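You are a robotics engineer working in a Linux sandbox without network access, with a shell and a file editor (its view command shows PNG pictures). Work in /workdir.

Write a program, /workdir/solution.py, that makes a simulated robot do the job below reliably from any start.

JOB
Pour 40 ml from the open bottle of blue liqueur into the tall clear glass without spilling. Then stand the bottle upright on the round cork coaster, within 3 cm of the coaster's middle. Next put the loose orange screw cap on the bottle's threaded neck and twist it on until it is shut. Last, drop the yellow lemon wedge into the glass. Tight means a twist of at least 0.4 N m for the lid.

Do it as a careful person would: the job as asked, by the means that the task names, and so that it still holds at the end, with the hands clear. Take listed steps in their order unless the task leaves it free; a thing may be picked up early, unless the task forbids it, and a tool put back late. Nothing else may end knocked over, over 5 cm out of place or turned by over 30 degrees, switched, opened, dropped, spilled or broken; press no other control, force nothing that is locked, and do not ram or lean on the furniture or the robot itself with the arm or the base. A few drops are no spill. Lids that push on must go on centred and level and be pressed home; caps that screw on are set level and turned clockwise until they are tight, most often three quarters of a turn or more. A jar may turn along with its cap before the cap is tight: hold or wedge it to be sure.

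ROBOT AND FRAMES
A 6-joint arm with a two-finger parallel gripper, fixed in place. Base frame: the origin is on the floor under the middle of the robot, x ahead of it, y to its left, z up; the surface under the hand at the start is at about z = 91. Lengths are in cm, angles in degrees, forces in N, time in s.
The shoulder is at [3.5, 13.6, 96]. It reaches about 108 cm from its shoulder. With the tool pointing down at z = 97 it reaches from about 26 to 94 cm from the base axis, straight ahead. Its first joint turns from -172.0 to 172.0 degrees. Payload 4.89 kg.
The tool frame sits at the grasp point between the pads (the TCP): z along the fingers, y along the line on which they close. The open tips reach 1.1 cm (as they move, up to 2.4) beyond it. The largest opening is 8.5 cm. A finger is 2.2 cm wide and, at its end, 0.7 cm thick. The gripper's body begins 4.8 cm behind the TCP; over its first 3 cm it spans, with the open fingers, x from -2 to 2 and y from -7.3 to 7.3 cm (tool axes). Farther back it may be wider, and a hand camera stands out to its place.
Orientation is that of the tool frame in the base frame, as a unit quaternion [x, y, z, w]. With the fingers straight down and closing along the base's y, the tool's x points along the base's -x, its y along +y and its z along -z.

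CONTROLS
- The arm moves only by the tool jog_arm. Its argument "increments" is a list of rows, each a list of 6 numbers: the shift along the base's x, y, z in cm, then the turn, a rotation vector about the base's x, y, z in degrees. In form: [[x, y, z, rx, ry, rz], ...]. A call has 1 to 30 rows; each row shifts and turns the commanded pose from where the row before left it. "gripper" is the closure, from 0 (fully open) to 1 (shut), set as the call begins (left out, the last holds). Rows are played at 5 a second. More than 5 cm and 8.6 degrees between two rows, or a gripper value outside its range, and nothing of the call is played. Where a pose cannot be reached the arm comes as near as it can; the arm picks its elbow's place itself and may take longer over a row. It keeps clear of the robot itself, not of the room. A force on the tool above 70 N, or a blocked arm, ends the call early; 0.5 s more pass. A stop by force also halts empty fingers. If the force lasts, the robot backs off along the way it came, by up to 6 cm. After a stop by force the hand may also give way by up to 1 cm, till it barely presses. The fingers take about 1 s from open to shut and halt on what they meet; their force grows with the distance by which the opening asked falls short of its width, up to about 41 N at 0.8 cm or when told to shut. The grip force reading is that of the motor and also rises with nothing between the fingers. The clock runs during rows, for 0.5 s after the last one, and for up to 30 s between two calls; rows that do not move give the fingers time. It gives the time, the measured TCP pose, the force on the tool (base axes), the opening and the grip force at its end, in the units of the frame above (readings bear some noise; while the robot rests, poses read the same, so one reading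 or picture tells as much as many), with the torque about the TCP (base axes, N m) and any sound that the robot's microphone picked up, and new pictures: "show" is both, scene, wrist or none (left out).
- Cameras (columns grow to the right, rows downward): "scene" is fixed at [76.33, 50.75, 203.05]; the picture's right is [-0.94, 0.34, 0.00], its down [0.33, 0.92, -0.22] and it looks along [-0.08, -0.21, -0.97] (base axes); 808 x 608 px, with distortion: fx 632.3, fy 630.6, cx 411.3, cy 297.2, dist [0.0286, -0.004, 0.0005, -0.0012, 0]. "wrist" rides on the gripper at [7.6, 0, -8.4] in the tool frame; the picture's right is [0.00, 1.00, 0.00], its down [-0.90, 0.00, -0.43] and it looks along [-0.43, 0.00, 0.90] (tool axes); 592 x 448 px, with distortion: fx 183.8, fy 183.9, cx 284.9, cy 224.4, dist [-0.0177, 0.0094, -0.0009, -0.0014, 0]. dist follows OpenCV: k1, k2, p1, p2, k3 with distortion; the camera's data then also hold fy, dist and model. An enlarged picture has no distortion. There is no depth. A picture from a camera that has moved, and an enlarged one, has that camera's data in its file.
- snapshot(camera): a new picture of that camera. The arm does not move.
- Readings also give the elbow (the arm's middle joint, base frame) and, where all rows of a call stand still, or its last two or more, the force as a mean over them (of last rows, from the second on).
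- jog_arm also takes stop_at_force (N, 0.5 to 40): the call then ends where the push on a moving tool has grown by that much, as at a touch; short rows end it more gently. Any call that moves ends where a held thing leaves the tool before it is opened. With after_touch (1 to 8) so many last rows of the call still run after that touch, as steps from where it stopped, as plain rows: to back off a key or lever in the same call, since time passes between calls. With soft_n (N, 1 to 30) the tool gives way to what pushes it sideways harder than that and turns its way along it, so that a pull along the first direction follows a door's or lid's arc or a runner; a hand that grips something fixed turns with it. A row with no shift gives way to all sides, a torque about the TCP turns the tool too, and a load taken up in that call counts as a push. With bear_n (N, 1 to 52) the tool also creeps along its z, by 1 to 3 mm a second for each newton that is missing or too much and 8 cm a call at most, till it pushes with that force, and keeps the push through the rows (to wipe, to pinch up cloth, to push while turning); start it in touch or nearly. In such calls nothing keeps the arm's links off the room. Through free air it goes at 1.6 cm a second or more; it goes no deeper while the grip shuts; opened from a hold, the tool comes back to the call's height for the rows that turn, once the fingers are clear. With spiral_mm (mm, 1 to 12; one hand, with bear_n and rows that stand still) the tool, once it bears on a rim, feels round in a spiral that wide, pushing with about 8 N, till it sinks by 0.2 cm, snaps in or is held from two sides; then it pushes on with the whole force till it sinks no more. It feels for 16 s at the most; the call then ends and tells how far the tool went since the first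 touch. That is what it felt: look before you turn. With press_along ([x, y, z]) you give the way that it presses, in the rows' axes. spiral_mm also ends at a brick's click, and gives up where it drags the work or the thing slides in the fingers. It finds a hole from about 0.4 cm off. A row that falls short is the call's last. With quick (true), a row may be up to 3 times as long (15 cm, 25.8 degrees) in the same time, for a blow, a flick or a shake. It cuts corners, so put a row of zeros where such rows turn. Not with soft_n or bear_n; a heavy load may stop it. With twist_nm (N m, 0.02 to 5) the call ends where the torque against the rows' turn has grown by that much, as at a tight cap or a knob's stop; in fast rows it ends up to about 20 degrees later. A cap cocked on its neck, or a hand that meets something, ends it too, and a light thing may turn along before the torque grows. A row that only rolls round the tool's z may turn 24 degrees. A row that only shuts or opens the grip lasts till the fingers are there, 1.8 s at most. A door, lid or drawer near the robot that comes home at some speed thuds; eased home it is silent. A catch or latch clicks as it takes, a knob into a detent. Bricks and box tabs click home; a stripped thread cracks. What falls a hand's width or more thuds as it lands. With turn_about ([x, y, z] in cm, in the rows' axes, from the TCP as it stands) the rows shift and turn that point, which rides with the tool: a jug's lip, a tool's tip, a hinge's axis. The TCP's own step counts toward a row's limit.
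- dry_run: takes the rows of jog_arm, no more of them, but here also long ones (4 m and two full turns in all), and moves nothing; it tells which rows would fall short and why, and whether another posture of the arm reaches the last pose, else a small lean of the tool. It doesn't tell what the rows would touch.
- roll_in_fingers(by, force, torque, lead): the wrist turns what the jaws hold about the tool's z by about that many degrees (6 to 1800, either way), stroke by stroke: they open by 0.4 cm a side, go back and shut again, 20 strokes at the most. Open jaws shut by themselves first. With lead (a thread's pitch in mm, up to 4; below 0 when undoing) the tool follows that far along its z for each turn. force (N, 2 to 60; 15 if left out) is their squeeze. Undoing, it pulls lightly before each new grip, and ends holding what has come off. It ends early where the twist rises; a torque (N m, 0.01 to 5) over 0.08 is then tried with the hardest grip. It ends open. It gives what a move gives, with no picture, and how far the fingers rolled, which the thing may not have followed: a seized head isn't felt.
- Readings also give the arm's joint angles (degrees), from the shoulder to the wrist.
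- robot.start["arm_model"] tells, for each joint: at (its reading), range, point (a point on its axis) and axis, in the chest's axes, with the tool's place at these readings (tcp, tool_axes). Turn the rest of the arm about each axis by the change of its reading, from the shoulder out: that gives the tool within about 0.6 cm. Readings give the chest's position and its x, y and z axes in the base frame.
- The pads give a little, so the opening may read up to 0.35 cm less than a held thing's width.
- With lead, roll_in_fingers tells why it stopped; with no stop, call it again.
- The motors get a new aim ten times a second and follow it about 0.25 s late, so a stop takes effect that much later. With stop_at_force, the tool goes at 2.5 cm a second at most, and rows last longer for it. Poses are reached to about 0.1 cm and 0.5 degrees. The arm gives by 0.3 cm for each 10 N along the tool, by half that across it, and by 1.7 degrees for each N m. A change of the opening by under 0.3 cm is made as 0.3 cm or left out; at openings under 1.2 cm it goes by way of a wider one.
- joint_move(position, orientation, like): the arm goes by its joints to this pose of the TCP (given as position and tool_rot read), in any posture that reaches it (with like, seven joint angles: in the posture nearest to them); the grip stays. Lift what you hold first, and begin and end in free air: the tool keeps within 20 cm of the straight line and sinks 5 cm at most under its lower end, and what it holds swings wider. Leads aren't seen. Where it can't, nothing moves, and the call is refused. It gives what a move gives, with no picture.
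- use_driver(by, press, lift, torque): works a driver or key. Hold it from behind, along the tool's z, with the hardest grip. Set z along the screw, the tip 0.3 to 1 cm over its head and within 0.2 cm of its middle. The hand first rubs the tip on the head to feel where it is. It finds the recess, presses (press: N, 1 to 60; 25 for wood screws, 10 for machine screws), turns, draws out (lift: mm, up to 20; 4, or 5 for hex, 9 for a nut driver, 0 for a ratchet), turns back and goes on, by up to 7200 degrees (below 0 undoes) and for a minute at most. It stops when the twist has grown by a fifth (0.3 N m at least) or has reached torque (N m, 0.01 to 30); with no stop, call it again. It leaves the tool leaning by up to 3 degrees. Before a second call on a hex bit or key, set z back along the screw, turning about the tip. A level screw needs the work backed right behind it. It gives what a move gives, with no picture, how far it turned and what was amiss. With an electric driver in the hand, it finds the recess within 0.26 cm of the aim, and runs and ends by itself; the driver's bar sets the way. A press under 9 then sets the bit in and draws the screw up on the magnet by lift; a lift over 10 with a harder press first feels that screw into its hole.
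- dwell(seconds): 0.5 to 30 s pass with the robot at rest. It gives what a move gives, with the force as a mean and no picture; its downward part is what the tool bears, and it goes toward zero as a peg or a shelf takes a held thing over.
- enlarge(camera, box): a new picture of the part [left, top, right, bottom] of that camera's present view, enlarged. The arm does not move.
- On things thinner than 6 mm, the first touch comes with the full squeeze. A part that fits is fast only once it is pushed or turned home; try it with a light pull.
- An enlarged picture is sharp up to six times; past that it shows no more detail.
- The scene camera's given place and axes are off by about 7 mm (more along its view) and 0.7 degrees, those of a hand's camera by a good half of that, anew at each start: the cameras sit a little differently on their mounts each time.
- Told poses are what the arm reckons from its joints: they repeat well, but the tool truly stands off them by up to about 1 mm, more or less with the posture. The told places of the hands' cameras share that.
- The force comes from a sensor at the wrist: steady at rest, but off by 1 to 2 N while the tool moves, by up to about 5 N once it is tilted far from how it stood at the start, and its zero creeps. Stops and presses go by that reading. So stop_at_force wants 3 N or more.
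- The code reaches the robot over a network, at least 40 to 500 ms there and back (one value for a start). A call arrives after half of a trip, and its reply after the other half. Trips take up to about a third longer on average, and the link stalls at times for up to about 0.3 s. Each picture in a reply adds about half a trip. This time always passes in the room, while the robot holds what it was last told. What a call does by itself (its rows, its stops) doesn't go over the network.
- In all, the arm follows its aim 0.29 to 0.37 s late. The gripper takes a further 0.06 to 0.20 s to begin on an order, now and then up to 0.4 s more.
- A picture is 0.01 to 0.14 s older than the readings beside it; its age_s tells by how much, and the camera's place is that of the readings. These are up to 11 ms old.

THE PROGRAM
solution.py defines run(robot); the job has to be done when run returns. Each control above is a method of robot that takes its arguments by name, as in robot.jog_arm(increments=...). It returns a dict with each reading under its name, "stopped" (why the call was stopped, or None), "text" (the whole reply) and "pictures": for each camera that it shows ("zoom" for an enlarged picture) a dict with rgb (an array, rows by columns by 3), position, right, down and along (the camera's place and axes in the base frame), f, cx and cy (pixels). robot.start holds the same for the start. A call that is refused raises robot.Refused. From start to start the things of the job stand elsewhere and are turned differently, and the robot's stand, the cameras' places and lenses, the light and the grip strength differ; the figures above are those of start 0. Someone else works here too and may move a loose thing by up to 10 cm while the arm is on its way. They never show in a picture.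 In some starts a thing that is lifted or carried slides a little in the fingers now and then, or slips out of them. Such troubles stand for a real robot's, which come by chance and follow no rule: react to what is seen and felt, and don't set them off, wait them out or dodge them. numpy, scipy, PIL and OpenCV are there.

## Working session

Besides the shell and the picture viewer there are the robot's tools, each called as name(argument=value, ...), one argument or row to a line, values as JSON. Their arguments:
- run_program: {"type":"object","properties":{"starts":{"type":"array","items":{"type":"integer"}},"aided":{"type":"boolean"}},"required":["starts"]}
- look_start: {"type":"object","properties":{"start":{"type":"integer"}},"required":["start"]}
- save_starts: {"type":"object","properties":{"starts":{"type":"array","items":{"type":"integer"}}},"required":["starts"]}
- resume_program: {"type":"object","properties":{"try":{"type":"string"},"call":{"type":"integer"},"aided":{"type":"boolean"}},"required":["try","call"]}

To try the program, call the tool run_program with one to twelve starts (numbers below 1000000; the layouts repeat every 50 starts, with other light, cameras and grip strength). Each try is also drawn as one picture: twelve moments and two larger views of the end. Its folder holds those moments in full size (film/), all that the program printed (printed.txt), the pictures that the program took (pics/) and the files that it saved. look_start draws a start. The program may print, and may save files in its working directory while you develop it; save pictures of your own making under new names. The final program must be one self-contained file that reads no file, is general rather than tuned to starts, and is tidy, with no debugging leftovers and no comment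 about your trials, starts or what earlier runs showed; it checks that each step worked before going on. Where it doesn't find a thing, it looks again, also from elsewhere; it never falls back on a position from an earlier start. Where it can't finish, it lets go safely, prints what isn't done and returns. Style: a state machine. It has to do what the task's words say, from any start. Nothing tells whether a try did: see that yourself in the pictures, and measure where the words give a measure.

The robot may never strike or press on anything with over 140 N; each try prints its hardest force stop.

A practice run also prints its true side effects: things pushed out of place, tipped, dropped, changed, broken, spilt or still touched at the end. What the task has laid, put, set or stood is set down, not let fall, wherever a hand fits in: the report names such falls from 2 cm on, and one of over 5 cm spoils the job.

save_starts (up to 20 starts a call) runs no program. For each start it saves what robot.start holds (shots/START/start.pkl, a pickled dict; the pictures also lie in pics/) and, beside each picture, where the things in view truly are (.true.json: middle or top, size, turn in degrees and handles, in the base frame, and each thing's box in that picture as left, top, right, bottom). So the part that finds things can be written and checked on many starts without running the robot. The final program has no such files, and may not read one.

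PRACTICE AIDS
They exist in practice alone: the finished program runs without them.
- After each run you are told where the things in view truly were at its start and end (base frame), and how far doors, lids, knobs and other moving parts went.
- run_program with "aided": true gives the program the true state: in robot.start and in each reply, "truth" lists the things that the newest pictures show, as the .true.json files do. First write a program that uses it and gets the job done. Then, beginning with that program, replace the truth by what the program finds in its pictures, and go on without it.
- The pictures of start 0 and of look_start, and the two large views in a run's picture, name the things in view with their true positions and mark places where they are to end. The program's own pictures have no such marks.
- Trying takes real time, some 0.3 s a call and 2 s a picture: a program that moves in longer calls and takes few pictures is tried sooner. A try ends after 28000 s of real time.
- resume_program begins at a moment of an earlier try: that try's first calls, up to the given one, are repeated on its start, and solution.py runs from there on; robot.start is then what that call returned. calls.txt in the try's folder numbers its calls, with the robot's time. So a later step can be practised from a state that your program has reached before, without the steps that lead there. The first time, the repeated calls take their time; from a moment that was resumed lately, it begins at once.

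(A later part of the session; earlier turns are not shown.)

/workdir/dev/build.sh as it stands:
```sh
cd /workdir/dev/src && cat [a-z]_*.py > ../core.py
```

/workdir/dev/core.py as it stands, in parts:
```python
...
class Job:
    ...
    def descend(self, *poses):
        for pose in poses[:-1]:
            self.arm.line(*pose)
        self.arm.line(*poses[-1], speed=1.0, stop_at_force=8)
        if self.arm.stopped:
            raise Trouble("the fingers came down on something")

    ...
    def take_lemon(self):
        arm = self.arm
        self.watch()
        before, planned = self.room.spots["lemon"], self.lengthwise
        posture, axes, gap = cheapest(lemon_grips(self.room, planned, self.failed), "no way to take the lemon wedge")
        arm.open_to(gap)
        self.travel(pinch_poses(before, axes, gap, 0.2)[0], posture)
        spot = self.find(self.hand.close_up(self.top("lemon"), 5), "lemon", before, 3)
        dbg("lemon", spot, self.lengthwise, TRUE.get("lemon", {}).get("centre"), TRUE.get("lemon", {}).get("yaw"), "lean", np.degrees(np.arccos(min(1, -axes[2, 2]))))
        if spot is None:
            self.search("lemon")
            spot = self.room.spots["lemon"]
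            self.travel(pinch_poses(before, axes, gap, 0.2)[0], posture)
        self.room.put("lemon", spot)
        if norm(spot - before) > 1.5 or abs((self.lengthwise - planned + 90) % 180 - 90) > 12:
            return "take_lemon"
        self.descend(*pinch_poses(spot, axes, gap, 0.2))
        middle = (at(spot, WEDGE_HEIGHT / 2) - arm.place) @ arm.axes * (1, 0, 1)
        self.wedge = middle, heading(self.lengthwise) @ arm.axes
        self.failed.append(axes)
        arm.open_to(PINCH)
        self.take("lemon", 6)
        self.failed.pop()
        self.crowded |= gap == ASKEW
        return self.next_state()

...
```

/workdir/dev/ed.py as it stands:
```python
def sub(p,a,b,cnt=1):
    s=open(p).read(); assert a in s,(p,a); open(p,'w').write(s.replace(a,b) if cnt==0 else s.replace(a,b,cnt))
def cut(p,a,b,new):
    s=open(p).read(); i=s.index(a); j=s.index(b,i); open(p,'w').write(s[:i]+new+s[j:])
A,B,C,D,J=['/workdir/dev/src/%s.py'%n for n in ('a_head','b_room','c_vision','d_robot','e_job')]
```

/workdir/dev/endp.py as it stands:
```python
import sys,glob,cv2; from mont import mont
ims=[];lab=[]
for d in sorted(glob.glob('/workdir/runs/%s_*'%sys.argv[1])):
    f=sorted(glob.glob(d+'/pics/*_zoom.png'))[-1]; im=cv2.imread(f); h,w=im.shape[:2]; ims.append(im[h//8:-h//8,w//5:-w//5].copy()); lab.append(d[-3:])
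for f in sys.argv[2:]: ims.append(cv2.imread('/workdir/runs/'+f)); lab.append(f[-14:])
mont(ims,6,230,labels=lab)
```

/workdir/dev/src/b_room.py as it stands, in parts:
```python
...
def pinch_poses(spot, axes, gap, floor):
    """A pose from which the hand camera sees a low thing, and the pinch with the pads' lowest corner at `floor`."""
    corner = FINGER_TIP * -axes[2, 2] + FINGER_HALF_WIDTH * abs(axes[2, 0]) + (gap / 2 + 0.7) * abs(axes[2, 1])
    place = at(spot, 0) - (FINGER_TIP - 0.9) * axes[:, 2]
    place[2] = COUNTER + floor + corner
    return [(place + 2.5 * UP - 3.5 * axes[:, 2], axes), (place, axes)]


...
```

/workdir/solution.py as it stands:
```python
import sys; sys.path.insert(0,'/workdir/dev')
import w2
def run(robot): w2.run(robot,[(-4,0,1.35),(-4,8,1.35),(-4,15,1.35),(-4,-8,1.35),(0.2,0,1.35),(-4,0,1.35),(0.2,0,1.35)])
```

run_program(
  starts=[40,33],
  aided=true,
)

```text
start 40: the program ran to its end; ended at 195 s after 88 calls; force stops 0; side effects: none; picture: runs/074_start40/film.png
truly, at the start (base frame, cm): blue curacao bottle middle [49.4, 40.8, 105.9], turned 51.0 degrees; tall glass middle [87.2, 40.3, 98.5], turned 84.0 degrees; coaster middle [59.6, 33.2, 91.3], turned -23.0 degrees; lemon wedge middle [78.1, 20.1, 91.9], turned -53.0 degrees
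truly, at the end (base frame, cm): blue curacao bottle middle [49.4, 40.8, 105.9], turned 51.0 degrees; tall glass middle [87.2, 40.3, 98.5], turned 84.0 degrees; coaster middle [59.6, 33.2, 91.3], turned -23.0 degrees; lemon wedge middle [77.3, 19.3, 91.9], turned -54.0 degrees; lid middle [64.3, 21.9, 92.2], turned -135.0 degrees; lime wedge middle [91.6, 13.6, 91.9], turned -135.0 degrees
truly, parts that move: top bar sink unit drawer slides from 0 (shut) to 475 (open) mm: 0 at the start, 0 to 0 on the way, 0 at the end
floor -4 bank 0 tilt0 0 dz -0.21 Fz 4 g 1.91 f16 | g1.91 f16 z1.52 t0 | g1.87 f17 z1.49 t0 | g1.87 f34 z1.49 t1 | g1.87 f34 z1.49 t0
floor -4 bank 8 tilt0 0 dz -0.29 Fz 4 g 1.76 f11 | g1.76 f11 z1.73 t0 | g1.76 f10 z1.73 t0 | g1.72 f20 z1.73 t0 | g1.72 f34 z1.73 t0
floor -4 bank 15 tilt0 0 dz -0.53 Fz 4 g 1.64 f6 | g1.64 f6 z1.94 t0 | g1.64 f6 z1.92 t0 | g1.64 f18 z1.91 t0 | g1.60 f34 z1.91 t0
floor -4 bank -8 tilt0 0 dz -0.34 Fz 4 g 1.83 f13 | g1.83 f13 z1.71 t1 | g1.76 f11 z1.73 t5 | g1.76 f21 z1.72 t5 | g1.72 f34 z1.72 t6
floor 0.2 bank 0 tilt0 0 dz 0.00 Fz 0 g 1.83 f13 | g1.83 f13 z1.63 t0 | g1.83 f13 z1.65 t0 | g1.79 f26 z1.65 t0 | g1.79 f26 z1.65 t0
floor -4 bank 0 tilt0 0 dz -0.19 Fz 5 g 1.91 f16 | g1.91 f16 z1.52 t1 | g1.91 f16 z1.50 t1 | g1.87 f34 z1.49 t0 | g1.87 f34 z1.49 t0
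floor 0.2 bank 0 tilt0 0 dz 0.00 Fz 0 g 1.83 f14 | g1.83 f14 z1.62 t0 | g1.83 f14 z1.63 t0 | g1.79 f27 z1.62 t1 | g1.79 f26 z1.62 t1

start 33: the program ran to its end; ended at 201 s after 86 calls; force stops 0; side effects: none; picture: runs/074_start33/film.png
truly, at the start (base frame, cm): blue curacao bottle middle [42.2, 24.3, 105.9], turned -147.0 degrees; tall glass middle [56.8, 15.1, 98.5], turned -166.0 degrees; coaster middle [66.3, 25.0, 91.3], turned -160.0 degrees; lemon wedge middle [76.7, 16.4, 91.9], turned -74.0 degrees
truly, at the end (base frame, cm): blue curacao bottle middle [42.2, 24.3, 105.9], turned -147.0 degrees; tall glass middle [56.8, 15.1, 98.5], turned -166.0 degrees; coaster middle [66.3, 25.0, 91.3], turned -160.0 degrees; lemon wedge middle [75.8, 16.4, 91.9], turned -74.0 degrees; lid middle [67.9, 11.3, 92.2], turned -135.0 degrees; lime wedge middle [86.1, 7.0, 91.9], turned -135.0 degrees; top bar sink unit drawer middle [55.8, 39.4, 78.6], slid to 0.0 (shut 0.0, open 47.5)
truly, parts that move: top bar sink unit drawer slides from 0 (shut) to 475 (open) mm: 0 at the start, 0 to 0 on the way, 0 at the end
floor -4 bank 0 tilt0 0 dz -0.06 Fz 4 g 1.89 f24 | g1.89 f24 z1.55 t2 | g1.89 f24 z1.51 t2 | g1.89 f24 z1.51 t2 | g1.89 f24 z1.51 t1
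floor -4 bank 8 tilt0 0 dz -0.30 Fz 4 g 1.73 f19 | g1.73 f19 z1.75 t1 | g1.73 f19 z1.69 t1 | g1.73 f33 z1.68 t1 | g1.73 f33 z1.68 t1
floor -4 bank 15 tilt0 0 dz -0.55 Fz 4 g 1.63 f14 | g1.63 f14 z1.93 t0 | g1.63 f14 z1.88 t0 | g1.60 f33 z1.88 t0 | g1.60 f32 z1.88 t0
floor -4 bank -8 tilt0 0 dz -0.32 Fz 4 g 1.79 f20 | g1.79 f20 z1.76 t1 | g1.76 f18 z1.78 t4 | g1.66 f33 z1.78 t5 | g1.66 f34 z1.77 t5
floor 0.2 bank 0 tilt0 0 dz 0.01 Fz 1 g 1.82 f20 | g1.82 f20 z1.66 t1 | g1.82 f20 z1.65 t1 | g1.79 f33 z1.65 t1 | g1.79 f33 z1.65 t1
floor -4 bank 0 tilt0 0 dz -0.12 Fz 4 g 1.89 f24 | g1.89 f24 z1.54 t0 | g1.89 f25 z1.49 t0 | g1.89 f25 z1.48 t0 | g1.89 f24 z1.48 t0
floor 0.2 bank 0 tilt0 0 dz -0.03 Fz 1 g 1.79 f20 | g1.79 f20 z1.66 t0 | g1.79 f20 z1.66 t0 | g1.79 f33 z1.66 t0 | g1.79 f33 z1.66 t0
```

```bash
cd /workdir/dev; python - <<'EOF'
from ed import *
sub(J,'self.descend(*pinch_poses(spot, axes, gap, 0.2))','self.descend(*pinch_poses(spot, axes, gap, 0.05))')
EOF
sh build.sh; python final.py; cp ../solution.py v4.py
```

```text
unused: ['_', '__init__']
undefined: []
long: [] lines 1629
```

run_program(
  starts=[247,248,249,250,251,252,253,254,255,256,286,296],
)

```text
start 247: the program ran to its end; ended at 282 s after 126 calls; force stops 0; side effects: none; picture: runs/075_start247/film.png
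truly, at the start (base frame, cm): blue curacao bottle middle [59.2, 54.4, 105.9], turned -116.0 degrees; tall glass middle [71.1, 22.9, 98.5], turned -76.0 degrees; coaster middle [45.9, 44.3, 91.3], turned -161.0 degrees; lemon wedge middle [80.5, -7.7, 91.9], turned -172.0 degrees
truly, at the end (base frame, cm): blue curacao bottle middle [45.8, 44.4, 106.5], turned -161.0 degrees; tall glass middle [71.1, 22.9, 98.5], turned -76.0 degrees; coaster middle [45.9, 44.4, 91.3], turned -163.0 degrees; lemon wedge middle [70.4, 22.5, 93.1], turned 167.0 degrees; lime wedge middle [85.3, 0.7, 91.9], turned -135.0 degrees; lid middle [45.8, 44.4, 120.5], turned 94.0 degrees
truly, parts that move: top bar sink unit drawer slides from 0 (shut) to 475 (open) mm: 0 at the start, 0 to 0 on the way, 0 at the end; second bar sink unit drawer slides from 0 (shut) to 475 (open) mm: 0 at the start, 0 to 0 on the way, 0 at the end
The glass holds 38.8 ml.
The cap is tight at 0.57 N m.
All done.

start 248: the program ran to its end; ended at 309 s after 152 calls; force stops 0; side effects: none; picture: runs/075_start248/film.png
truly, at the start (base frame, cm): blue curacao bottle middle [54.3, 59.4, 105.9], turned 28.0 degrees; tall glass middle [98.9, 33.5, 98.5], turned 112.0 degrees; coaster middle [73.7, 40.2, 91.3], turned -66.0 degrees; lemon wedge middle [86.6, 10.3, 91.9], turned -8.0 degrees
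truly, at the end (base frame, cm): blue curacao bottle middle [71.5, 39.1, 106.5], turned -6.0 degrees; tall glass middle [98.9, 33.5, 98.5], turned 112.0 degrees; coaster middle [71.4, 38.9, 91.3], turned -69.0 degrees; lid middle [71.5, 39.1, 120.5], turned -33.0 degrees; lime wedge middle [101.2, 16.2, 91.9], turned -135.0 degrees
truly, parts that move: top bar sink unit drawer slides from 0 (shut) to 475 (open) mm: 0 at the start, 0 to 0 on the way, 0 at the end; second bar sink unit drawer slides from 0 (shut) to 475 (open) mm: 0 at the start, 0 to 0 on the way, 0 at the end
The glass holds 39.0 ml.
The cap is tight at 0.54 N m.
All done.

start 249: the program ran to its end; ended at 314 s after 150 calls; force stops 0; side effects: none; picture: runs/075_start249/film.png
truly, at the start (base frame, cm): blue curacao bottle middle [39.5, 53.8, 105.9], turned -26.0 degrees; tall glass middle [82.5, 21.9, 98.5], turned -34.0 degrees; coaster middle [59.4, 52.9, 91.3], turned -120.0 degrees; lemon wedge middle [87.7, -7.7, 91.9], turned -132.0 degrees
truly, at the end (base frame, cm): blue curacao bottle middle [59.2, 52.8, 106.5], turned -66.0 degrees; tall glass middle [82.5, 21.9, 98.5], turned -34.0 degrees; coaster middle [59.3, 52.8, 91.3], turned -123.0 degrees; lemon wedge middle [81.9, 21.5, 93.2], turned -161.0 degrees; lime wedge middle [90.3, 9.8, 91.9], turned -135.0 degrees
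truly, parts that move: top bar sink unit drawer slides from 0 (shut) to 475 (open) mm: 0 at the start, 0 to 0 on the way, 0 at the end; second bar sink unit drawer slides from 0 (shut) to 475 (open) mm: 0 at the start, 0 to 0 on the way, 0 at the end
The glass holds 39.4 ml.
The cap is tight at 0.54 N m.
All done.

start 250: the program ran to its end; ended at 256 s after 134 calls; force stops 0; side effects: none; picture: runs/075_start250/film.png
truly, at the start (base frame, cm): blue curacao bottle middle [72.6, 54.7, 105.9], turned 104.0 degrees; tall glass middle [84.8, 40.5, 98.5], turned -53.0 degrees; coaster middle [70.2, 26.2, 91.3], turned -139.0 degrees; lemon wedge middle [102.6, -4.5, 91.9], turned 110.0 degrees
truly, at the end (base frame, cm): blue curacao bottle middle [70.2, 26.2, 106.5], turned 64.0 degrees; tall glass middle [84.8, 40.5, 98.5], turned -53.0 degrees; coaster middle [70.2, 26.2, 91.3], turned -142.0 degrees; lemon wedge middle [84.6, 41.1, 93.2], turned 87.0 degrees; lid middle [70.2, 26.2, 120.5], turned 43.0 degrees
truly, parts that move: top bar sink unit drawer slides from 0 (shut) to 475 (open) mm: 0 at the start, 0 to 0 on the way, 0 at the end; second bar sink unit drawer slides from 0 (shut) to 475 (open) mm: 0 at the start, 0 to 0 on the way, 0 at the end
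The glass holds 38.5 ml.
The cap is tight at 0.53 N m.
All done.

start 251: the program ran to its end; ended at 267 s after 119 calls; force stops 0; side effects: none; picture: runs/075_start251/film.png
truly, at the start (base frame, cm): blue curacao bottle middle [53.3, 46.3, 105.9], turned -65.0 degrees; tall glass middle [69.2, 2.6, 98.5], turned -24.0 degrees; coaster middle [68.8, 21.0, 91.3], turned 4.0 degrees; lemon wedge middle [72.4, -16.9, 91.9], turned -38.0 degrees
truly, at the end (base frame, cm): blue curacao bottle middle [68.4, 21.0, 106.5], turned -110.0 degrees; tall glass middle [69.2, 2.6, 98.5], turned -24.0 degrees; coaster middle [68.7, 21.0, 91.3], turned 1.0 degrees; lid middle [68.4, 21.0, 120.5], turned -47.0 degrees
truly, parts that move: top bar sink unit drawer slides from 0 (shut) to 475 (open) mm: 0 at the start, 0 to 0 on the way, 0 at the end; second bar sink unit drawer slides from 0 (shut) to 475 (open) mm: 0 at the start, 0 to 0 on the way, 0 at the end
The glass holds 40.8 ml.
The cap is tight at 0.50 N m.
All done.

start 252: the program ran to its end; ended at 328 s after 169 calls; force stops 0; side effects: none; picture: runs/075_start252/film.png
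truly, at the start (base frame, cm): blue curacao bottle middle [65.1, 57.6, 105.9], turned -161.0 degrees; tall glass middle [86.8, -2.9, 98.5], turned 151.0 degrees; coaster middle [58.6, 33.6, 91.3], turned 8.0 degrees; lemon wedge middle [58.6, -2.0, 91.9], turned -143.0 degrees
truly, at the end (base frame, cm): blue curacao bottle middle [58.3, 33.8, 106.5], turned 174.0 degrees; tall glass middle [86.8, -2.9, 98.5], turned 151.0 degrees; coaster middle [58.6, 33.6, 91.3], turned 5.0 degrees; lime wedge middle [66.8, -20.2, 91.9], turned 180.0 degrees
truly, parts that move: top bar sink unit drawer slides from 0 (shut) to 475 (open) mm: 0 at the start, 0 to 0 on the way, 0 at the end; second bar sink unit drawer slides from 0 (shut) to 475 (open) mm: 0 at the start, 0 to 0 on the way, 0 at the end
The bottle has slid in the fingers: taking it afresh.
The glass holds 38.9 ml.
The cap is tight at 0.52 N m.
drop_lemon: the arm was held up
All done.

start 253: the program ran to its end; ended at 392 s after 157 calls; force stops 0; side effects: none; picture: runs/075_start253/film.png
truly, at the start (base frame, cm): blue curacao bottle middle [51.4, 47.9, 105.9], turned 116.0 degrees; tall glass middle [74.0, 28.1, 98.5], turned 41.0 degrees; coaster middle [59.0, 27.4, 91.3], turned 139.0 degrees; lemon wedge middle [75.2, 6.8, 91.9], turned 52.0 degrees
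truly, at the end (base frame, cm): blue curacao bottle middle [57.9, 27.0, 106.5], turned 22.0 degrees; tall glass middle [74.0, 28.1, 98.5], turned 41.0 degrees; coaster middle [58.8, 27.5, 91.3], turned 134.0 degrees; lemon wedge middle [74.1, 27.2, 93.3], turned -90.0 degrees; lid middle [57.9, 27.0, 120.5], turned 83.0 degrees
truly, parts that move: top bar sink unit drawer slides from 0 (shut) to 475 (open) mm: 0 at the start, 0 to 0 on the way, 0 at the end; second bar sink unit drawer slides from 0 (shut) to 475 (open) mm: 0 at the start, 0 to 0 on the way, 0 at the end
The glass holds 40.4 ml.
The cap is tight at 0.52 N m.
All done.

start 254: the program ran to its end; ended at 317 s after 147 calls; force stops 0; side effects: none; picture: runs/075_start254/film.png
truly, at the start (base frame, cm): blue curacao bottle middle [47.6, 31.2, 105.9], turned 5.0 degrees; tall glass middle [91.5, 37.2, 98.5], turned 91.0 degrees; coaster middle [65.0, 44.1, 91.3], turned -9.0 degrees; lemon wedge middle [68.3, 30.2, 91.9], turned 37.0 degrees
truly, at the end (base frame, cm): blue curacao bottle middle [65.2, 44.5, 106.5], turned 35.0 degrees; tall glass middle [91.5, 37.2, 98.5], turned 91.0 degrees; coaster middle [65.0, 44.1, 91.3], turned -12.0 degrees; lid middle [65.2, 44.5, 120.5], turned 1.0 degrees
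truly, parts that move: top bar sink unit drawer slides from 0 (shut) to 475 (open) mm: 0 at the start, 0 to 0 on the way, 0 at the end; second bar sink unit drawer slides from 0 (shut) to 475 (open) mm: 0 at the start, 0 to 0 on the way, 0 at the end
The glass holds 38.1 ml.
The cap is tight at 0.53 N m.
All done.

start 255: the program ran to its end; ended at 315 s after 129 calls; force stops 0; side effects: none; picture: runs/075_start255/film.png
truly, at the start (base frame, cm): blue curacao bottle middle [41.8, 77.6, 105.9], turned 167.0 degrees; tall glass middle [45.0, 32.1, 98.5], turned 127.0 degrees; coaster middle [44.3, 57.9, 91.3], turned -19.0 degrees; lemon wedge middle [68.1, 36.5, 91.9], turned -91.0 degrees
truly, at the end (base frame, cm): blue curacao bottle middle [44.2, 58.0, 106.5], turned 139.0 degrees; tall glass middle [45.0, 32.1, 98.5], turned 127.0 degrees; coaster middle [44.3, 57.9, 91.3], turned -22.0 degrees; lid middle [44.2, 58.0, 120.5], turned 85.0 degrees; lime wedge middle [71.7, 21.3, 91.9], turned -135.0 degrees
truly, parts that move: top bar sink unit drawer slides from 0 (shut) to 475 (open) mm: 0 at the start, 0 to 0 on the way, 0 at the end; second bar sink unit drawer slides from 0 (shut) to 475 (open) mm: 0 at the start, 0 to 0 on the way, 0 at the end
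The glass holds 39.5 ml.
The cap is tight at 0.57 N m.
All done.

start 256: the program ran to its end; ended at 302 s after 137 calls; force stops 0; side effects: none; picture: runs/075_start256/film.png
truly, at the start (base frame, cm): blue curacao bottle middle [38.5, 51.3, 105.9], turned -42.0 degrees; tall glass middle [70.1, 29.0, 98.5], turned 133.0 degrees; coaster middle [54.8, 35.9, 91.3], turned -30.0 degrees; lemon wedge middle [81.5, 12.2, 91.9], turned 0.0 degrees
truly, at the end (base frame, cm): blue curacao bottle middle [54.8, 36.1, 106.5], turned -117.0 degrees; tall glass middle [70.1, 29.0, 98.5], turned 133.0 degrees; coaster middle [54.8, 35.9, 91.3], turned -33.0 degrees; lid middle [54.8, 36.1, 120.5], turned 97.0 degrees
truly, parts that move: top bar sink unit drawer slides from 0 (shut) to 475 (open) mm: 0 at the start, 0 to 0 on the way, 0 at the end; second bar sink unit drawer slides from 0 (shut) to 475 (open) mm: 0 at the start, 0 to 0 on the way, 0 at the end
The glass holds 39.2 ml.
The cap is tight at 0.50 N m.
All done.

start 286: the program ran to its end; ended at 271 s after 131 calls; force stops 0; side effects: none; picture: runs/075_start286/film.png
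truly, at the start (base frame, cm): blue curacao bottle middle [54.8, 50.4, 105.9], turned -109.0 degrees; tall glass middle [55.0, 26.0, 98.5], turned 154.0 degrees; coaster middle [44.1, 41.2, 91.3], turned 17.0 degrees; lemon wedge middle [88.3, 14.3, 91.9], turned -56.0 degrees
truly, at the end (base frame, cm): blue curacao bottle middle [44.0, 41.2, 106.5], turned -162.0 degrees; tall glass middle [55.0, 26.0, 98.5], turned 154.0 degrees; coaster middle [44.1, 41.2, 91.3], turned 14.0 degrees; lemon wedge middle [54.3, 25.4, 93.3], turned 48.0 degrees; lid middle [44.0, 41.2, 120.5], turned 108.0 degrees
truly, parts that move: top bar sink unit drawer slides from 0 (shut) to 475 (open) mm: 0 at the start, 0 to 0 on the way, 0 at the end; second bar sink unit drawer slides from 0 (shut) to 475 (open) mm: 0 at the start, 0 to 0 on the way, 0 at the end
The glass holds 40.7 ml.
The cap is tight at 0.64 N m.
All done.

start 296: the program ran to its end; ended at 321 s after 140 calls; force stops 0; side effects: none; picture: runs/075_start296/film.png
truly, at the start (base frame, cm): blue curacao bottle middle [33.8, 41.6, 105.9], turned 58.0 degrees; tall glass middle [89.9, 9.0, 98.5], turned 86.0 degrees; coaster middle [67.0, 25.3, 91.3], turned -57.0 degrees; lemon wedge middle [68.3, -4.0, 91.9], turned -7.0 degrees
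truly, at the end (base frame, cm): blue curacao bottle middle [67.2, 25.4, 106.5], turned -75.0 degrees; tall glass middle [89.9, 9.0, 98.5], turned 86.0 degrees; coaster middle [66.9, 25.3, 91.3], turned -60.0 degrees; lid middle [67.2, 25.4, 120.5], turned 61.0 degrees; lime wedge middle [93.2, -0.2, 91.9], turned -135.0 degrees
truly, parts that move: top bar sink unit drawer slides from 0 (shut) to 475 (open) mm: 0 at the start, 0 to 0 on the way, 0 at the end; second bar sink unit drawer slides from 0 (shut) to 475 (open) mm: 0 at the start, 0 to 0 on the way, 0 at the end
The glass holds 42.0 ml.
The cap is tight at 0.55 N m.
All done.
```

```bash
cd /workdir/dev; cmp v4.py ../solution.py && echo same; python endp.py 075; ls ../runs | tail -15
```

```text
same
073_start246
074_start33
074_start40
075_start247
075_start248
075_start249
075_start250
075_start251
075_start252
075_start253
075_start254
075_start255
075_start256
075_start286
075_start296
```

View /workdir/dev/m.jpg

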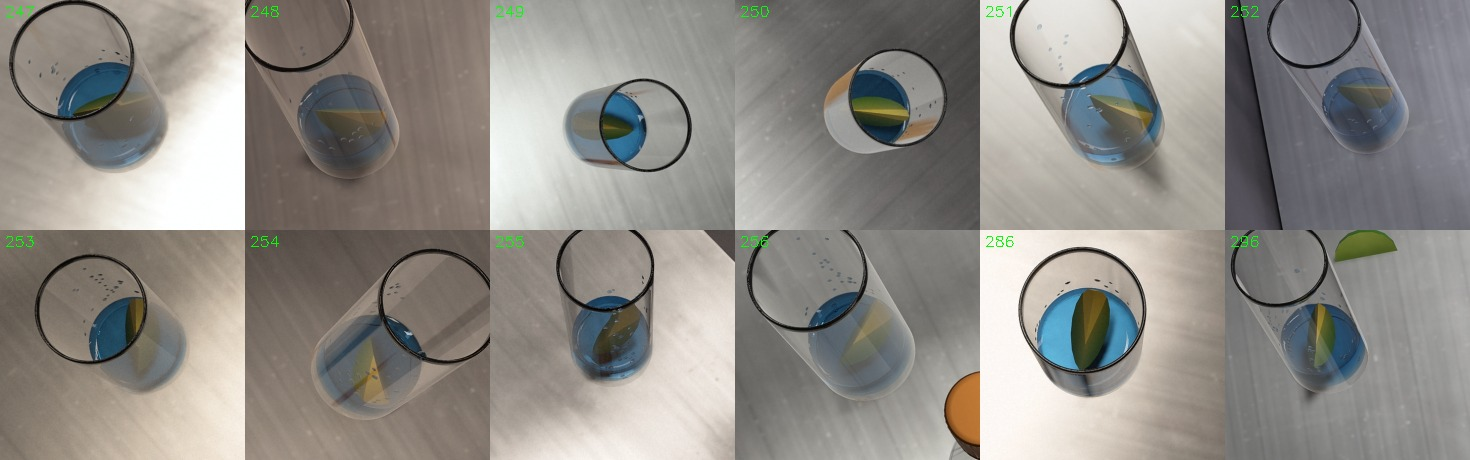

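```bash
cd /workdir/runs/075_start252; cat printed.txt; ls; ls film; wc -l calls.txt
```

```text
The bottle has slid in the fingers: taking it afresh.
The glass holds 38.9 ml.
The cap is tight at 0.52 N m.
drop_lemon: the arm was held up
All done.
calls.txt
film
film.png
pics
printed.txt
solution.py
00_0s.png
01_24s.png
02_42s.png
03_59s.png
04_80s.png
05_101s.png
06_124s.png
07_157s.png
08_185s.png
09_246s.png
10_299s.png
11_328s.png
169 calls.txt
```

View /workdir/runs/075_start252/film.png

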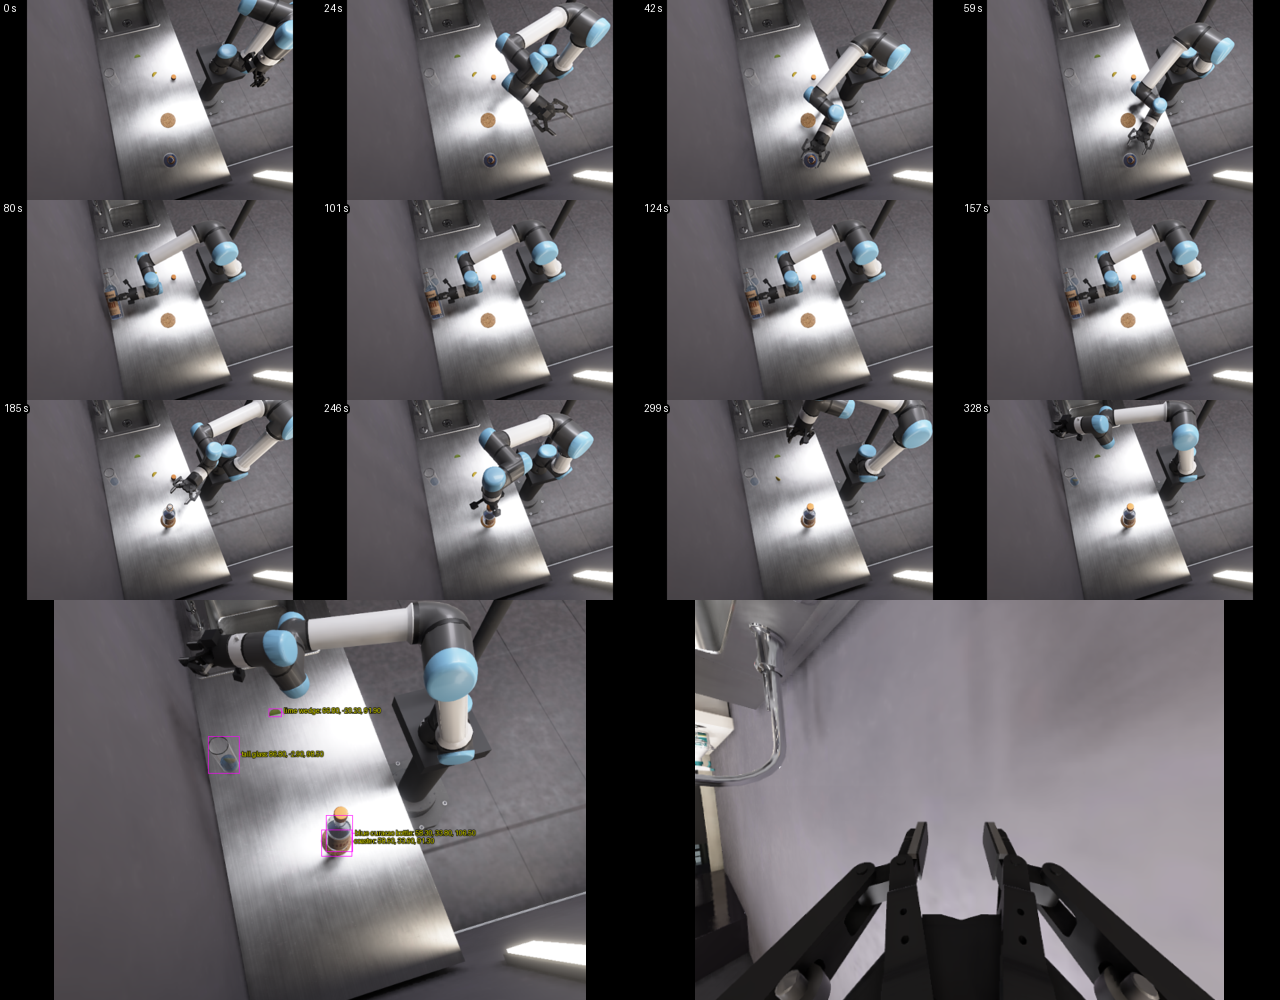

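run_program(
  starts=[257,258,259,260,261,262,263,264,265,266,267,268],
)

```text
start 257: the program ran to its end; ended at 352 s after 159 calls; force stops 0; side effects: none; picture: runs/076_start257/film.png
truly, at the start (base frame, cm): blue curacao bottle middle [57.2, 16.9, 105.9], turned -141.0 degrees; tall glass middle [103.3, 22.7, 98.5], turned -70.0 degrees; coaster middle [78.1, 13.0, 91.3], turned 168.0 degrees; lemon wedge middle [96.0, 17.4, 91.9], turned -26.0 degrees
truly, at the end (base frame, cm): blue curacao bottle middle [77.8, 12.9, 106.5], turned -133.0 degrees; tall glass middle [103.3, 22.7, 98.5], turned -70.0 degrees; coaster middle [78.0, 13.0, 91.3], turned 165.0 degrees
truly, parts that move: top bar sink unit drawer slides from 0 (shut) to 475 (open) mm: 0 at the start, 0 to 0 on the way, 0 at the end
The glass holds 40.4 ml.
The cap is tight at 0.53 N m.
All done.

start 258: the program ran to its end; ended at 315 s after 140 calls; force stops 0; side effects: none; picture: runs/076_start258/film.png
truly, at the start (base frame, cm): blue curacao bottle middle [41.3, 25.6, 105.9], turned 113.0 degrees; tall glass middle [85.1, 23.5, 98.5], turned -174.0 degrees; coaster middle [57.7, 35.4, 91.3], turned 51.0 degrees; lemon wedge middle [94.5, 0.1, 91.9], turned -12.0 degrees
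truly, at the end (base frame, cm): blue curacao bottle middle [57.3, 35.1, 106.5], turned 7.0 degrees; tall glass middle [85.1, 23.5, 98.5], turned -174.0 degrees; coaster middle [57.6, 35.3, 91.3], turned 48.0 degrees; lemon wedge middle [84.9, 23.0, 93.1], turned 48.0 degrees; lime wedge middle [90.4, -4.4, 91.9], turned -135.0 degrees
truly, parts that move: top bar sink unit drawer slides from 0 (shut) to 475 (open) mm: 0 at the start, 0 to 0 on the way, 0 at the end; second bar sink unit drawer slides from 0 (shut) to 475 (open) mm: 0 at the start, 0 to 0 on the way, 0 at the end
The glass holds 38.2 ml.
The cap is tight at 0.54 N m.
All done.

start 259: the program ran to its end; ended at 306 s after 123 calls; force stops 0; side effects: none; picture: runs/076_start259/film.png
truly, at the start (base frame, cm): blue curacao bottle middle [37.9, 44.7, 105.9], turned 5.0 degrees; tall glass middle [92.1, 36.3, 98.5], turned 116.0 degrees; coaster middle [75.2, 25.0, 91.3], turned 129.0 degrees; lemon wedge middle [92.0, 12.6, 91.9], turned -7.0 degrees
truly, at the end (base frame, cm): blue curacao bottle middle [74.8, 25.0, 106.5], turned -147.0 degrees; tall glass middle [92.1, 36.3, 98.5], turned 116.0 degrees; coaster middle [75.1, 24.9, 91.3], turned 125.0 degrees; lemon wedge middle [92.2, 35.6, 93.1], turned -131.0 degrees; lid middle [74.8, 25.0, 120.5], turned -27.0 degrees
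truly, parts that move: top bar sink unit drawer slides from 0 (shut) to 475 (open) mm: 0 at the start, 0 to 0 on the way, 0 at the end; second bar sink unit drawer slides from 0 (shut) to 475 (open) mm: 0 at the start, 0 to 0 on the way, 0 at the end
The glass holds 38.1 ml.
The cap is tight at 0.61 N m.
All done.

start 260: the program ran to its end; ended at 299 s after 140 calls; force stops 0; side effects: none; picture: runs/076_start260/film.png
truly, at the start (base frame, cm): blue curacao bottle middle [42.3, 40.6, 105.9], turned -154.0 degrees; tall glass middle [88.2, 12.8, 98.5], turned -51.0 degrees; coaster middle [67.4, 35.9, 91.3], turned -126.0 degrees; lemon wedge middle [85.4, 25.5, 91.9], turned 66.0 degrees
truly, at the end (base frame, cm): blue curacao bottle middle [67.1, 35.8, 106.5], turned 70.0 degrees; tall glass middle [88.2, 12.8, 98.5], turned -51.0 degrees; coaster middle [67.3, 35.9, 91.3], turned -130.0 degrees; lid middle [67.1, 35.8, 120.5], turned -17.0 degrees
truly, parts that move: top bar sink unit drawer slides from 0 (shut) to 475 (open) mm: 0 at the start, 0 to 0 on the way, 0 at the end; second bar sink unit drawer slides from 0 (shut) to 475 (open) mm: 0 at the start, 0 to 0 on the way, 0 at the end
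The glass holds 38.3 ml.
The cap is tight at 0.49 N m.
All done.

start 261: the program ran to its end; ended at 287 s after 126 calls; force stops 0; side effects: none; picture: runs/076_start261/film.png
truly, at the start (base frame, cm): blue curacao bottle middle [57.8, 48.0, 105.9], turned -88.0 degrees; tall glass middle [74.0, 32.3, 98.5], turned -110.0 degrees; coaster middle [46.2, 27.7, 91.3], turned 71.0 degrees; lemon wedge middle [65.8, 7.7, 91.9], turned 131.0 degrees
truly, at the end (base frame, cm): blue curacao bottle middle [46.0, 27.7, 106.5], turned -31.0 degrees; tall glass middle [74.0, 32.3, 98.5], turned -110.0 degrees; coaster middle [46.2, 27.7, 91.3], turned 69.0 degrees; lemon wedge middle [73.1, 32.2, 93.2], turned 164.0 degrees; lime wedge middle [89.1, 3.9, 91.9], turned -135.0 degrees; lid middle [46.0, 27.7, 120.5], turned 57.0 degrees
truly, parts that move: top bar sink unit drawer slides from 0 (shut) to 475 (open) mm: 0 at the start, 0 to 0 on the way, 0 at the end; second bar sink unit drawer slides from 0 (shut) to 475 (open) mm: 0 at the start, 0 to 0 on the way, 0 at the end
The glass holds 38.8 ml.
The cap is tight at 0.63 N m.
All done.

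start 262: the program ran to its end; ended at 313 s after 136 calls; force stops 0; side effects: none; picture: runs/076_start262/film.png
truly, at the start (base frame, cm): blue curacao bottle middle [77.8, 60.6, 105.9], turned 157.0 degrees; tall glass middle [93.7, 13.7, 98.5], turned 163.0 degrees; coaster middle [53.2, 15.4, 91.3], turned 70.0 degrees; lemon wedge middle [88.4, 26.4, 91.9], turned -153.0 degrees
truly, at the end (base frame, cm): blue curacao bottle middle [53.3, 15.5, 106.5], turned 62.0 degrees; tall glass middle [93.7, 13.7, 98.5], turned 163.0 degrees; coaster middle [53.1, 15.5, 91.3], turned 67.0 degrees; lemon wedge middle [92.8, 14.0, 93.5], turned -174.0 degrees; lid middle [53.3, 15.5, 120.5], turned -56.0 degrees; lime wedge middle [98.3, 6.1, 91.9], turned -135.0 degrees
truly, parts that move: top bar sink unit drawer slides from 0 (shut) to 475 (open) mm: 0 at the start, 0 to 0 on the way, 0 at the end; second bar sink unit drawer slides from 0 (shut) to 475 (open) mm: 0 at the start, 0 to 0 on the way, 0 at the end
The bottle has slid in the fingers: taking it afresh.
The glass holds 42.1 ml.
The cap is tight at 0.64 N m.
All done.

start 263: the program ran to its end; ended at 286 s after 142 calls; force stops 0; side effects: none; picture: runs/076_start263/film.png
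truly, at the start (base frame, cm): blue curacao bottle middle [33.3, 43.1, 105.9], turned -172.0 degrees; tall glass middle [79.8, 37.4, 98.5], turned 76.0 degrees; coaster middle [70.4, 30.8, 91.3], turned -140.0 degrees; lemon wedge middle [86.1, 15.0, 91.9], turned 70.0 degrees
truly, at the end (base frame, cm): blue curacao bottle middle [70.5, 30.7, 106.5], turned 51.0 degrees; tall glass middle [79.8, 37.4, 98.5], turned 76.0 degrees; coaster middle [70.4, 30.8, 91.3], turned -143.0 degrees; lemon wedge middle [80.4, 36.6, 93.3], turned 140.0 degrees; lid middle [70.5, 30.7, 120.5], turned 7.0 degrees
truly, parts that move: top bar sink unit drawer slides from 0 (shut) to 475 (open) mm: 0 at the start, 0 to 0 on the way, 0 at the end; second bar sink unit drawer slides from 0 (shut) to 475 (open) mm: 0 at the start, 0 to 0 on the way, 0 at the end
The glass holds 39.6 ml.
The cap is tight at 0.58 N m.
All done.

start 264: the program ran to its end; ended at 297 s after 140 calls; force stops 0; side effects: none; picture: runs/076_start264/film.png
truly, at the start (base frame, cm): blue curacao bottle middle [62.3, 57.4, 105.9], turned -151.0 degrees; tall glass middle [75.2, 47.2, 98.5], turned 36.0 degrees; coaster middle [59.4, 35.6, 91.3], turned 166.0 degrees; lemon wedge middle [73.8, 27.1, 91.9], turned 85.0 degrees
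truly, at the end (base frame, cm): blue curacao bottle middle [58.9, 35.7, 106.5], turned 177.0 degrees; tall glass middle [75.2, 47.2, 98.5], turned 36.0 degrees; coaster middle [59.3, 35.6, 91.3], turned 163.0 degrees; lemon wedge middle [75.4, 46.3, 93.3], turned 117.0 degrees; lid middle [58.9, 35.7, 120.5], turned 88.0 degrees
truly, parts that move: top bar sink unit drawer slides from 0 (shut) to 475 (open) mm: 0 at the start, 0 to 0 on the way, 0 at the end; second bar sink unit drawer slides from 0 (shut) to 475 (open) mm: 0 at the start, 0 to 0 on the way, 0 at the end
The glass holds 39.0 ml.
The cap is tight at 0.51 N m.
All done.

start 265: the program ran to its end; ended at 231 s after 114 calls; force stops 0; side effects: none; picture: runs/076_start265/film.png
truly, at the start (base frame, cm): blue curacao bottle middle [29.8, 59.6, 105.9], turned -96.0 degrees; tall glass middle [72.2, 22.9, 98.5], turned -123.0 degrees; coaster middle [54.4, 18.0, 91.3], turned -25.0 degrees; lemon wedge middle [63.9, 1.4, 91.9], turned 92.0 degrees
truly, at the end (base frame, cm): blue curacao bottle middle [54.3, 17.8, 106.5], turned 171.0 degrees; tall glass middle [72.2, 22.9, 98.5], turned -123.0 degrees; coaster middle [54.4, 18.0, 91.3], turned -27.0 degrees; lemon wedge middle [71.2, 22.5, 93.3], turned -175.0 degrees; lid middle [54.3, 17.7, 120.5], turned 44.0 degrees; lime wedge middle [78.5, 14.5, 91.9], turned -135.0 degrees
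truly, parts that move: top bar sink unit drawer slides from 0 (shut) to 475 (open) mm: 0 at the start, 0 to 0 on the way, 0 at the end; second bar sink unit drawer slides from 0 (shut) to 475 (open) mm: 0 at the start, 0 to 0 on the way, 0 at the end
The glass holds 38.1 ml.
The cap is tight at 0.62 N m.
All done.

start 266: the program ran to its end; ended at 357 s after 155 calls; force stops 0; side effects: none; picture: runs/076_start266/film.png
truly, at the start (base frame, cm): blue curacao bottle middle [30.7, 33.7, 105.9], turned -54.0 degrees; tall glass middle [81.6, 27.7, 98.5], turned -122.0 degrees; coaster middle [48.6, 20.8, 91.3], turned -169.0 degrees; lemon wedge middle [90.6, -6.4, 91.9], turned 30.0 degrees
truly, at the end (base frame, cm): blue curacao bottle middle [48.7, 20.4, 106.5], turned -101.0 degrees; tall glass middle [81.6, 27.7, 98.5], turned -122.0 degrees; coaster middle [48.7, 20.8, 91.3], turned -172.0 degrees; lid middle [48.7, 20.4, 120.5], turned 28.0 degrees; lime wedge middle [82.9, -2.1, 91.9], turned -135.0 degrees
truly, parts that move: top bar sink unit drawer slides from 0 (shut) to 475 (open) mm: 0 at the start, 0 to 0 on the way, 0 at the end; second bar sink unit drawer slides from 0 (shut) to 475 (open) mm: 0 at the start, 0 to 0 on the way, 0 at the end
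The bottle has slid in the fingers: taking it afresh.
The glass holds 40.1 ml.
The cap is tight at 0.51 N m.
All done.

start 267: the program ran to its end; ended at 307 s after 146 calls; force stops 0; side effects: none; picture: runs/076_start267/film.png
truly, at the start (base frame, cm): blue curacao bottle middle [60.9, 57.3, 105.9], turned -3.0 degrees; tall glass middle [81.5, 38.7, 98.5], turned -83.0 degrees; coaster middle [68.7, 46.6, 91.3], turned -41.0 degrees; lemon wedge middle [74.5, 14.5, 91.9], turned -170.0 degrees
truly, at the end (base frame, cm): blue curacao bottle middle [66.6, 45.4, 106.5], turned -40.0 degrees; tall glass middle [81.5, 38.7, 98.5], turned -83.0 degrees; coaster middle [66.9, 45.5, 91.3], turned -45.0 degrees; lemon wedge middle [81.5, 37.7, 93.3], turned 110.0 degrees; lid middle [66.6, 45.4, 120.5], turned -43.0 degrees
truly, parts that move: top bar sink unit drawer slides from 0 (shut) to 475 (open) mm: 0 at the start, 0 to 0 on the way, 0 at the end; second bar sink unit drawer slides from 0 (shut) to 475 (open) mm: 0 at the start, 0 to 0 on the way, 0 at the end
The glass holds 38.3 ml.
The cap is tight at 0.56 N m.
All done.

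start 268: the program ran to its end; ended at 287 s after 138 calls; force stops 0; side effects: none; picture: runs/076_start268/film.png
truly, at the start (base frame, cm): blue curacao bottle middle [48.9, 57.0, 105.9], turned 72.0 degrees; tall glass middle [40.4, 26.9, 98.5], turned -180.0 degrees; coaster middle [25.7, 36.5, 91.3], turned 34.0 degrees; lemon wedge middle [73.9, -12.9, 91.9], turned -115.0 degrees
truly, at the end (base frame, cm): blue curacao bottle middle [25.5, 36.6, 106.5], turned 170.0 degrees; tall glass middle [40.4, 26.9, 98.5], turned -180.0 degrees; coaster middle [25.7, 36.5, 91.3], turned 31.0 degrees; lemon wedge middle [41.1, 26.5, 93.4], turned 93.0 degrees; lid middle [25.5, 36.6, 120.5], turned 83.0 degrees
truly, parts that move: top bar sink unit drawer slides from 0 (shut) to 475 (open) mm: 0 at the start, 0 to 0 on the way, 0 at the end; second bar sink unit drawer slides from 0 (shut) to 475 (open) mm: 0 at the start, 0 to 0 on the way, 0 at the end
The glass holds 40.6 ml.
The cap is tight at 0.55 N m.
All done.
```

```bash
cd /workdir/dev; python endp.py 076
```

```text
(no output)
```

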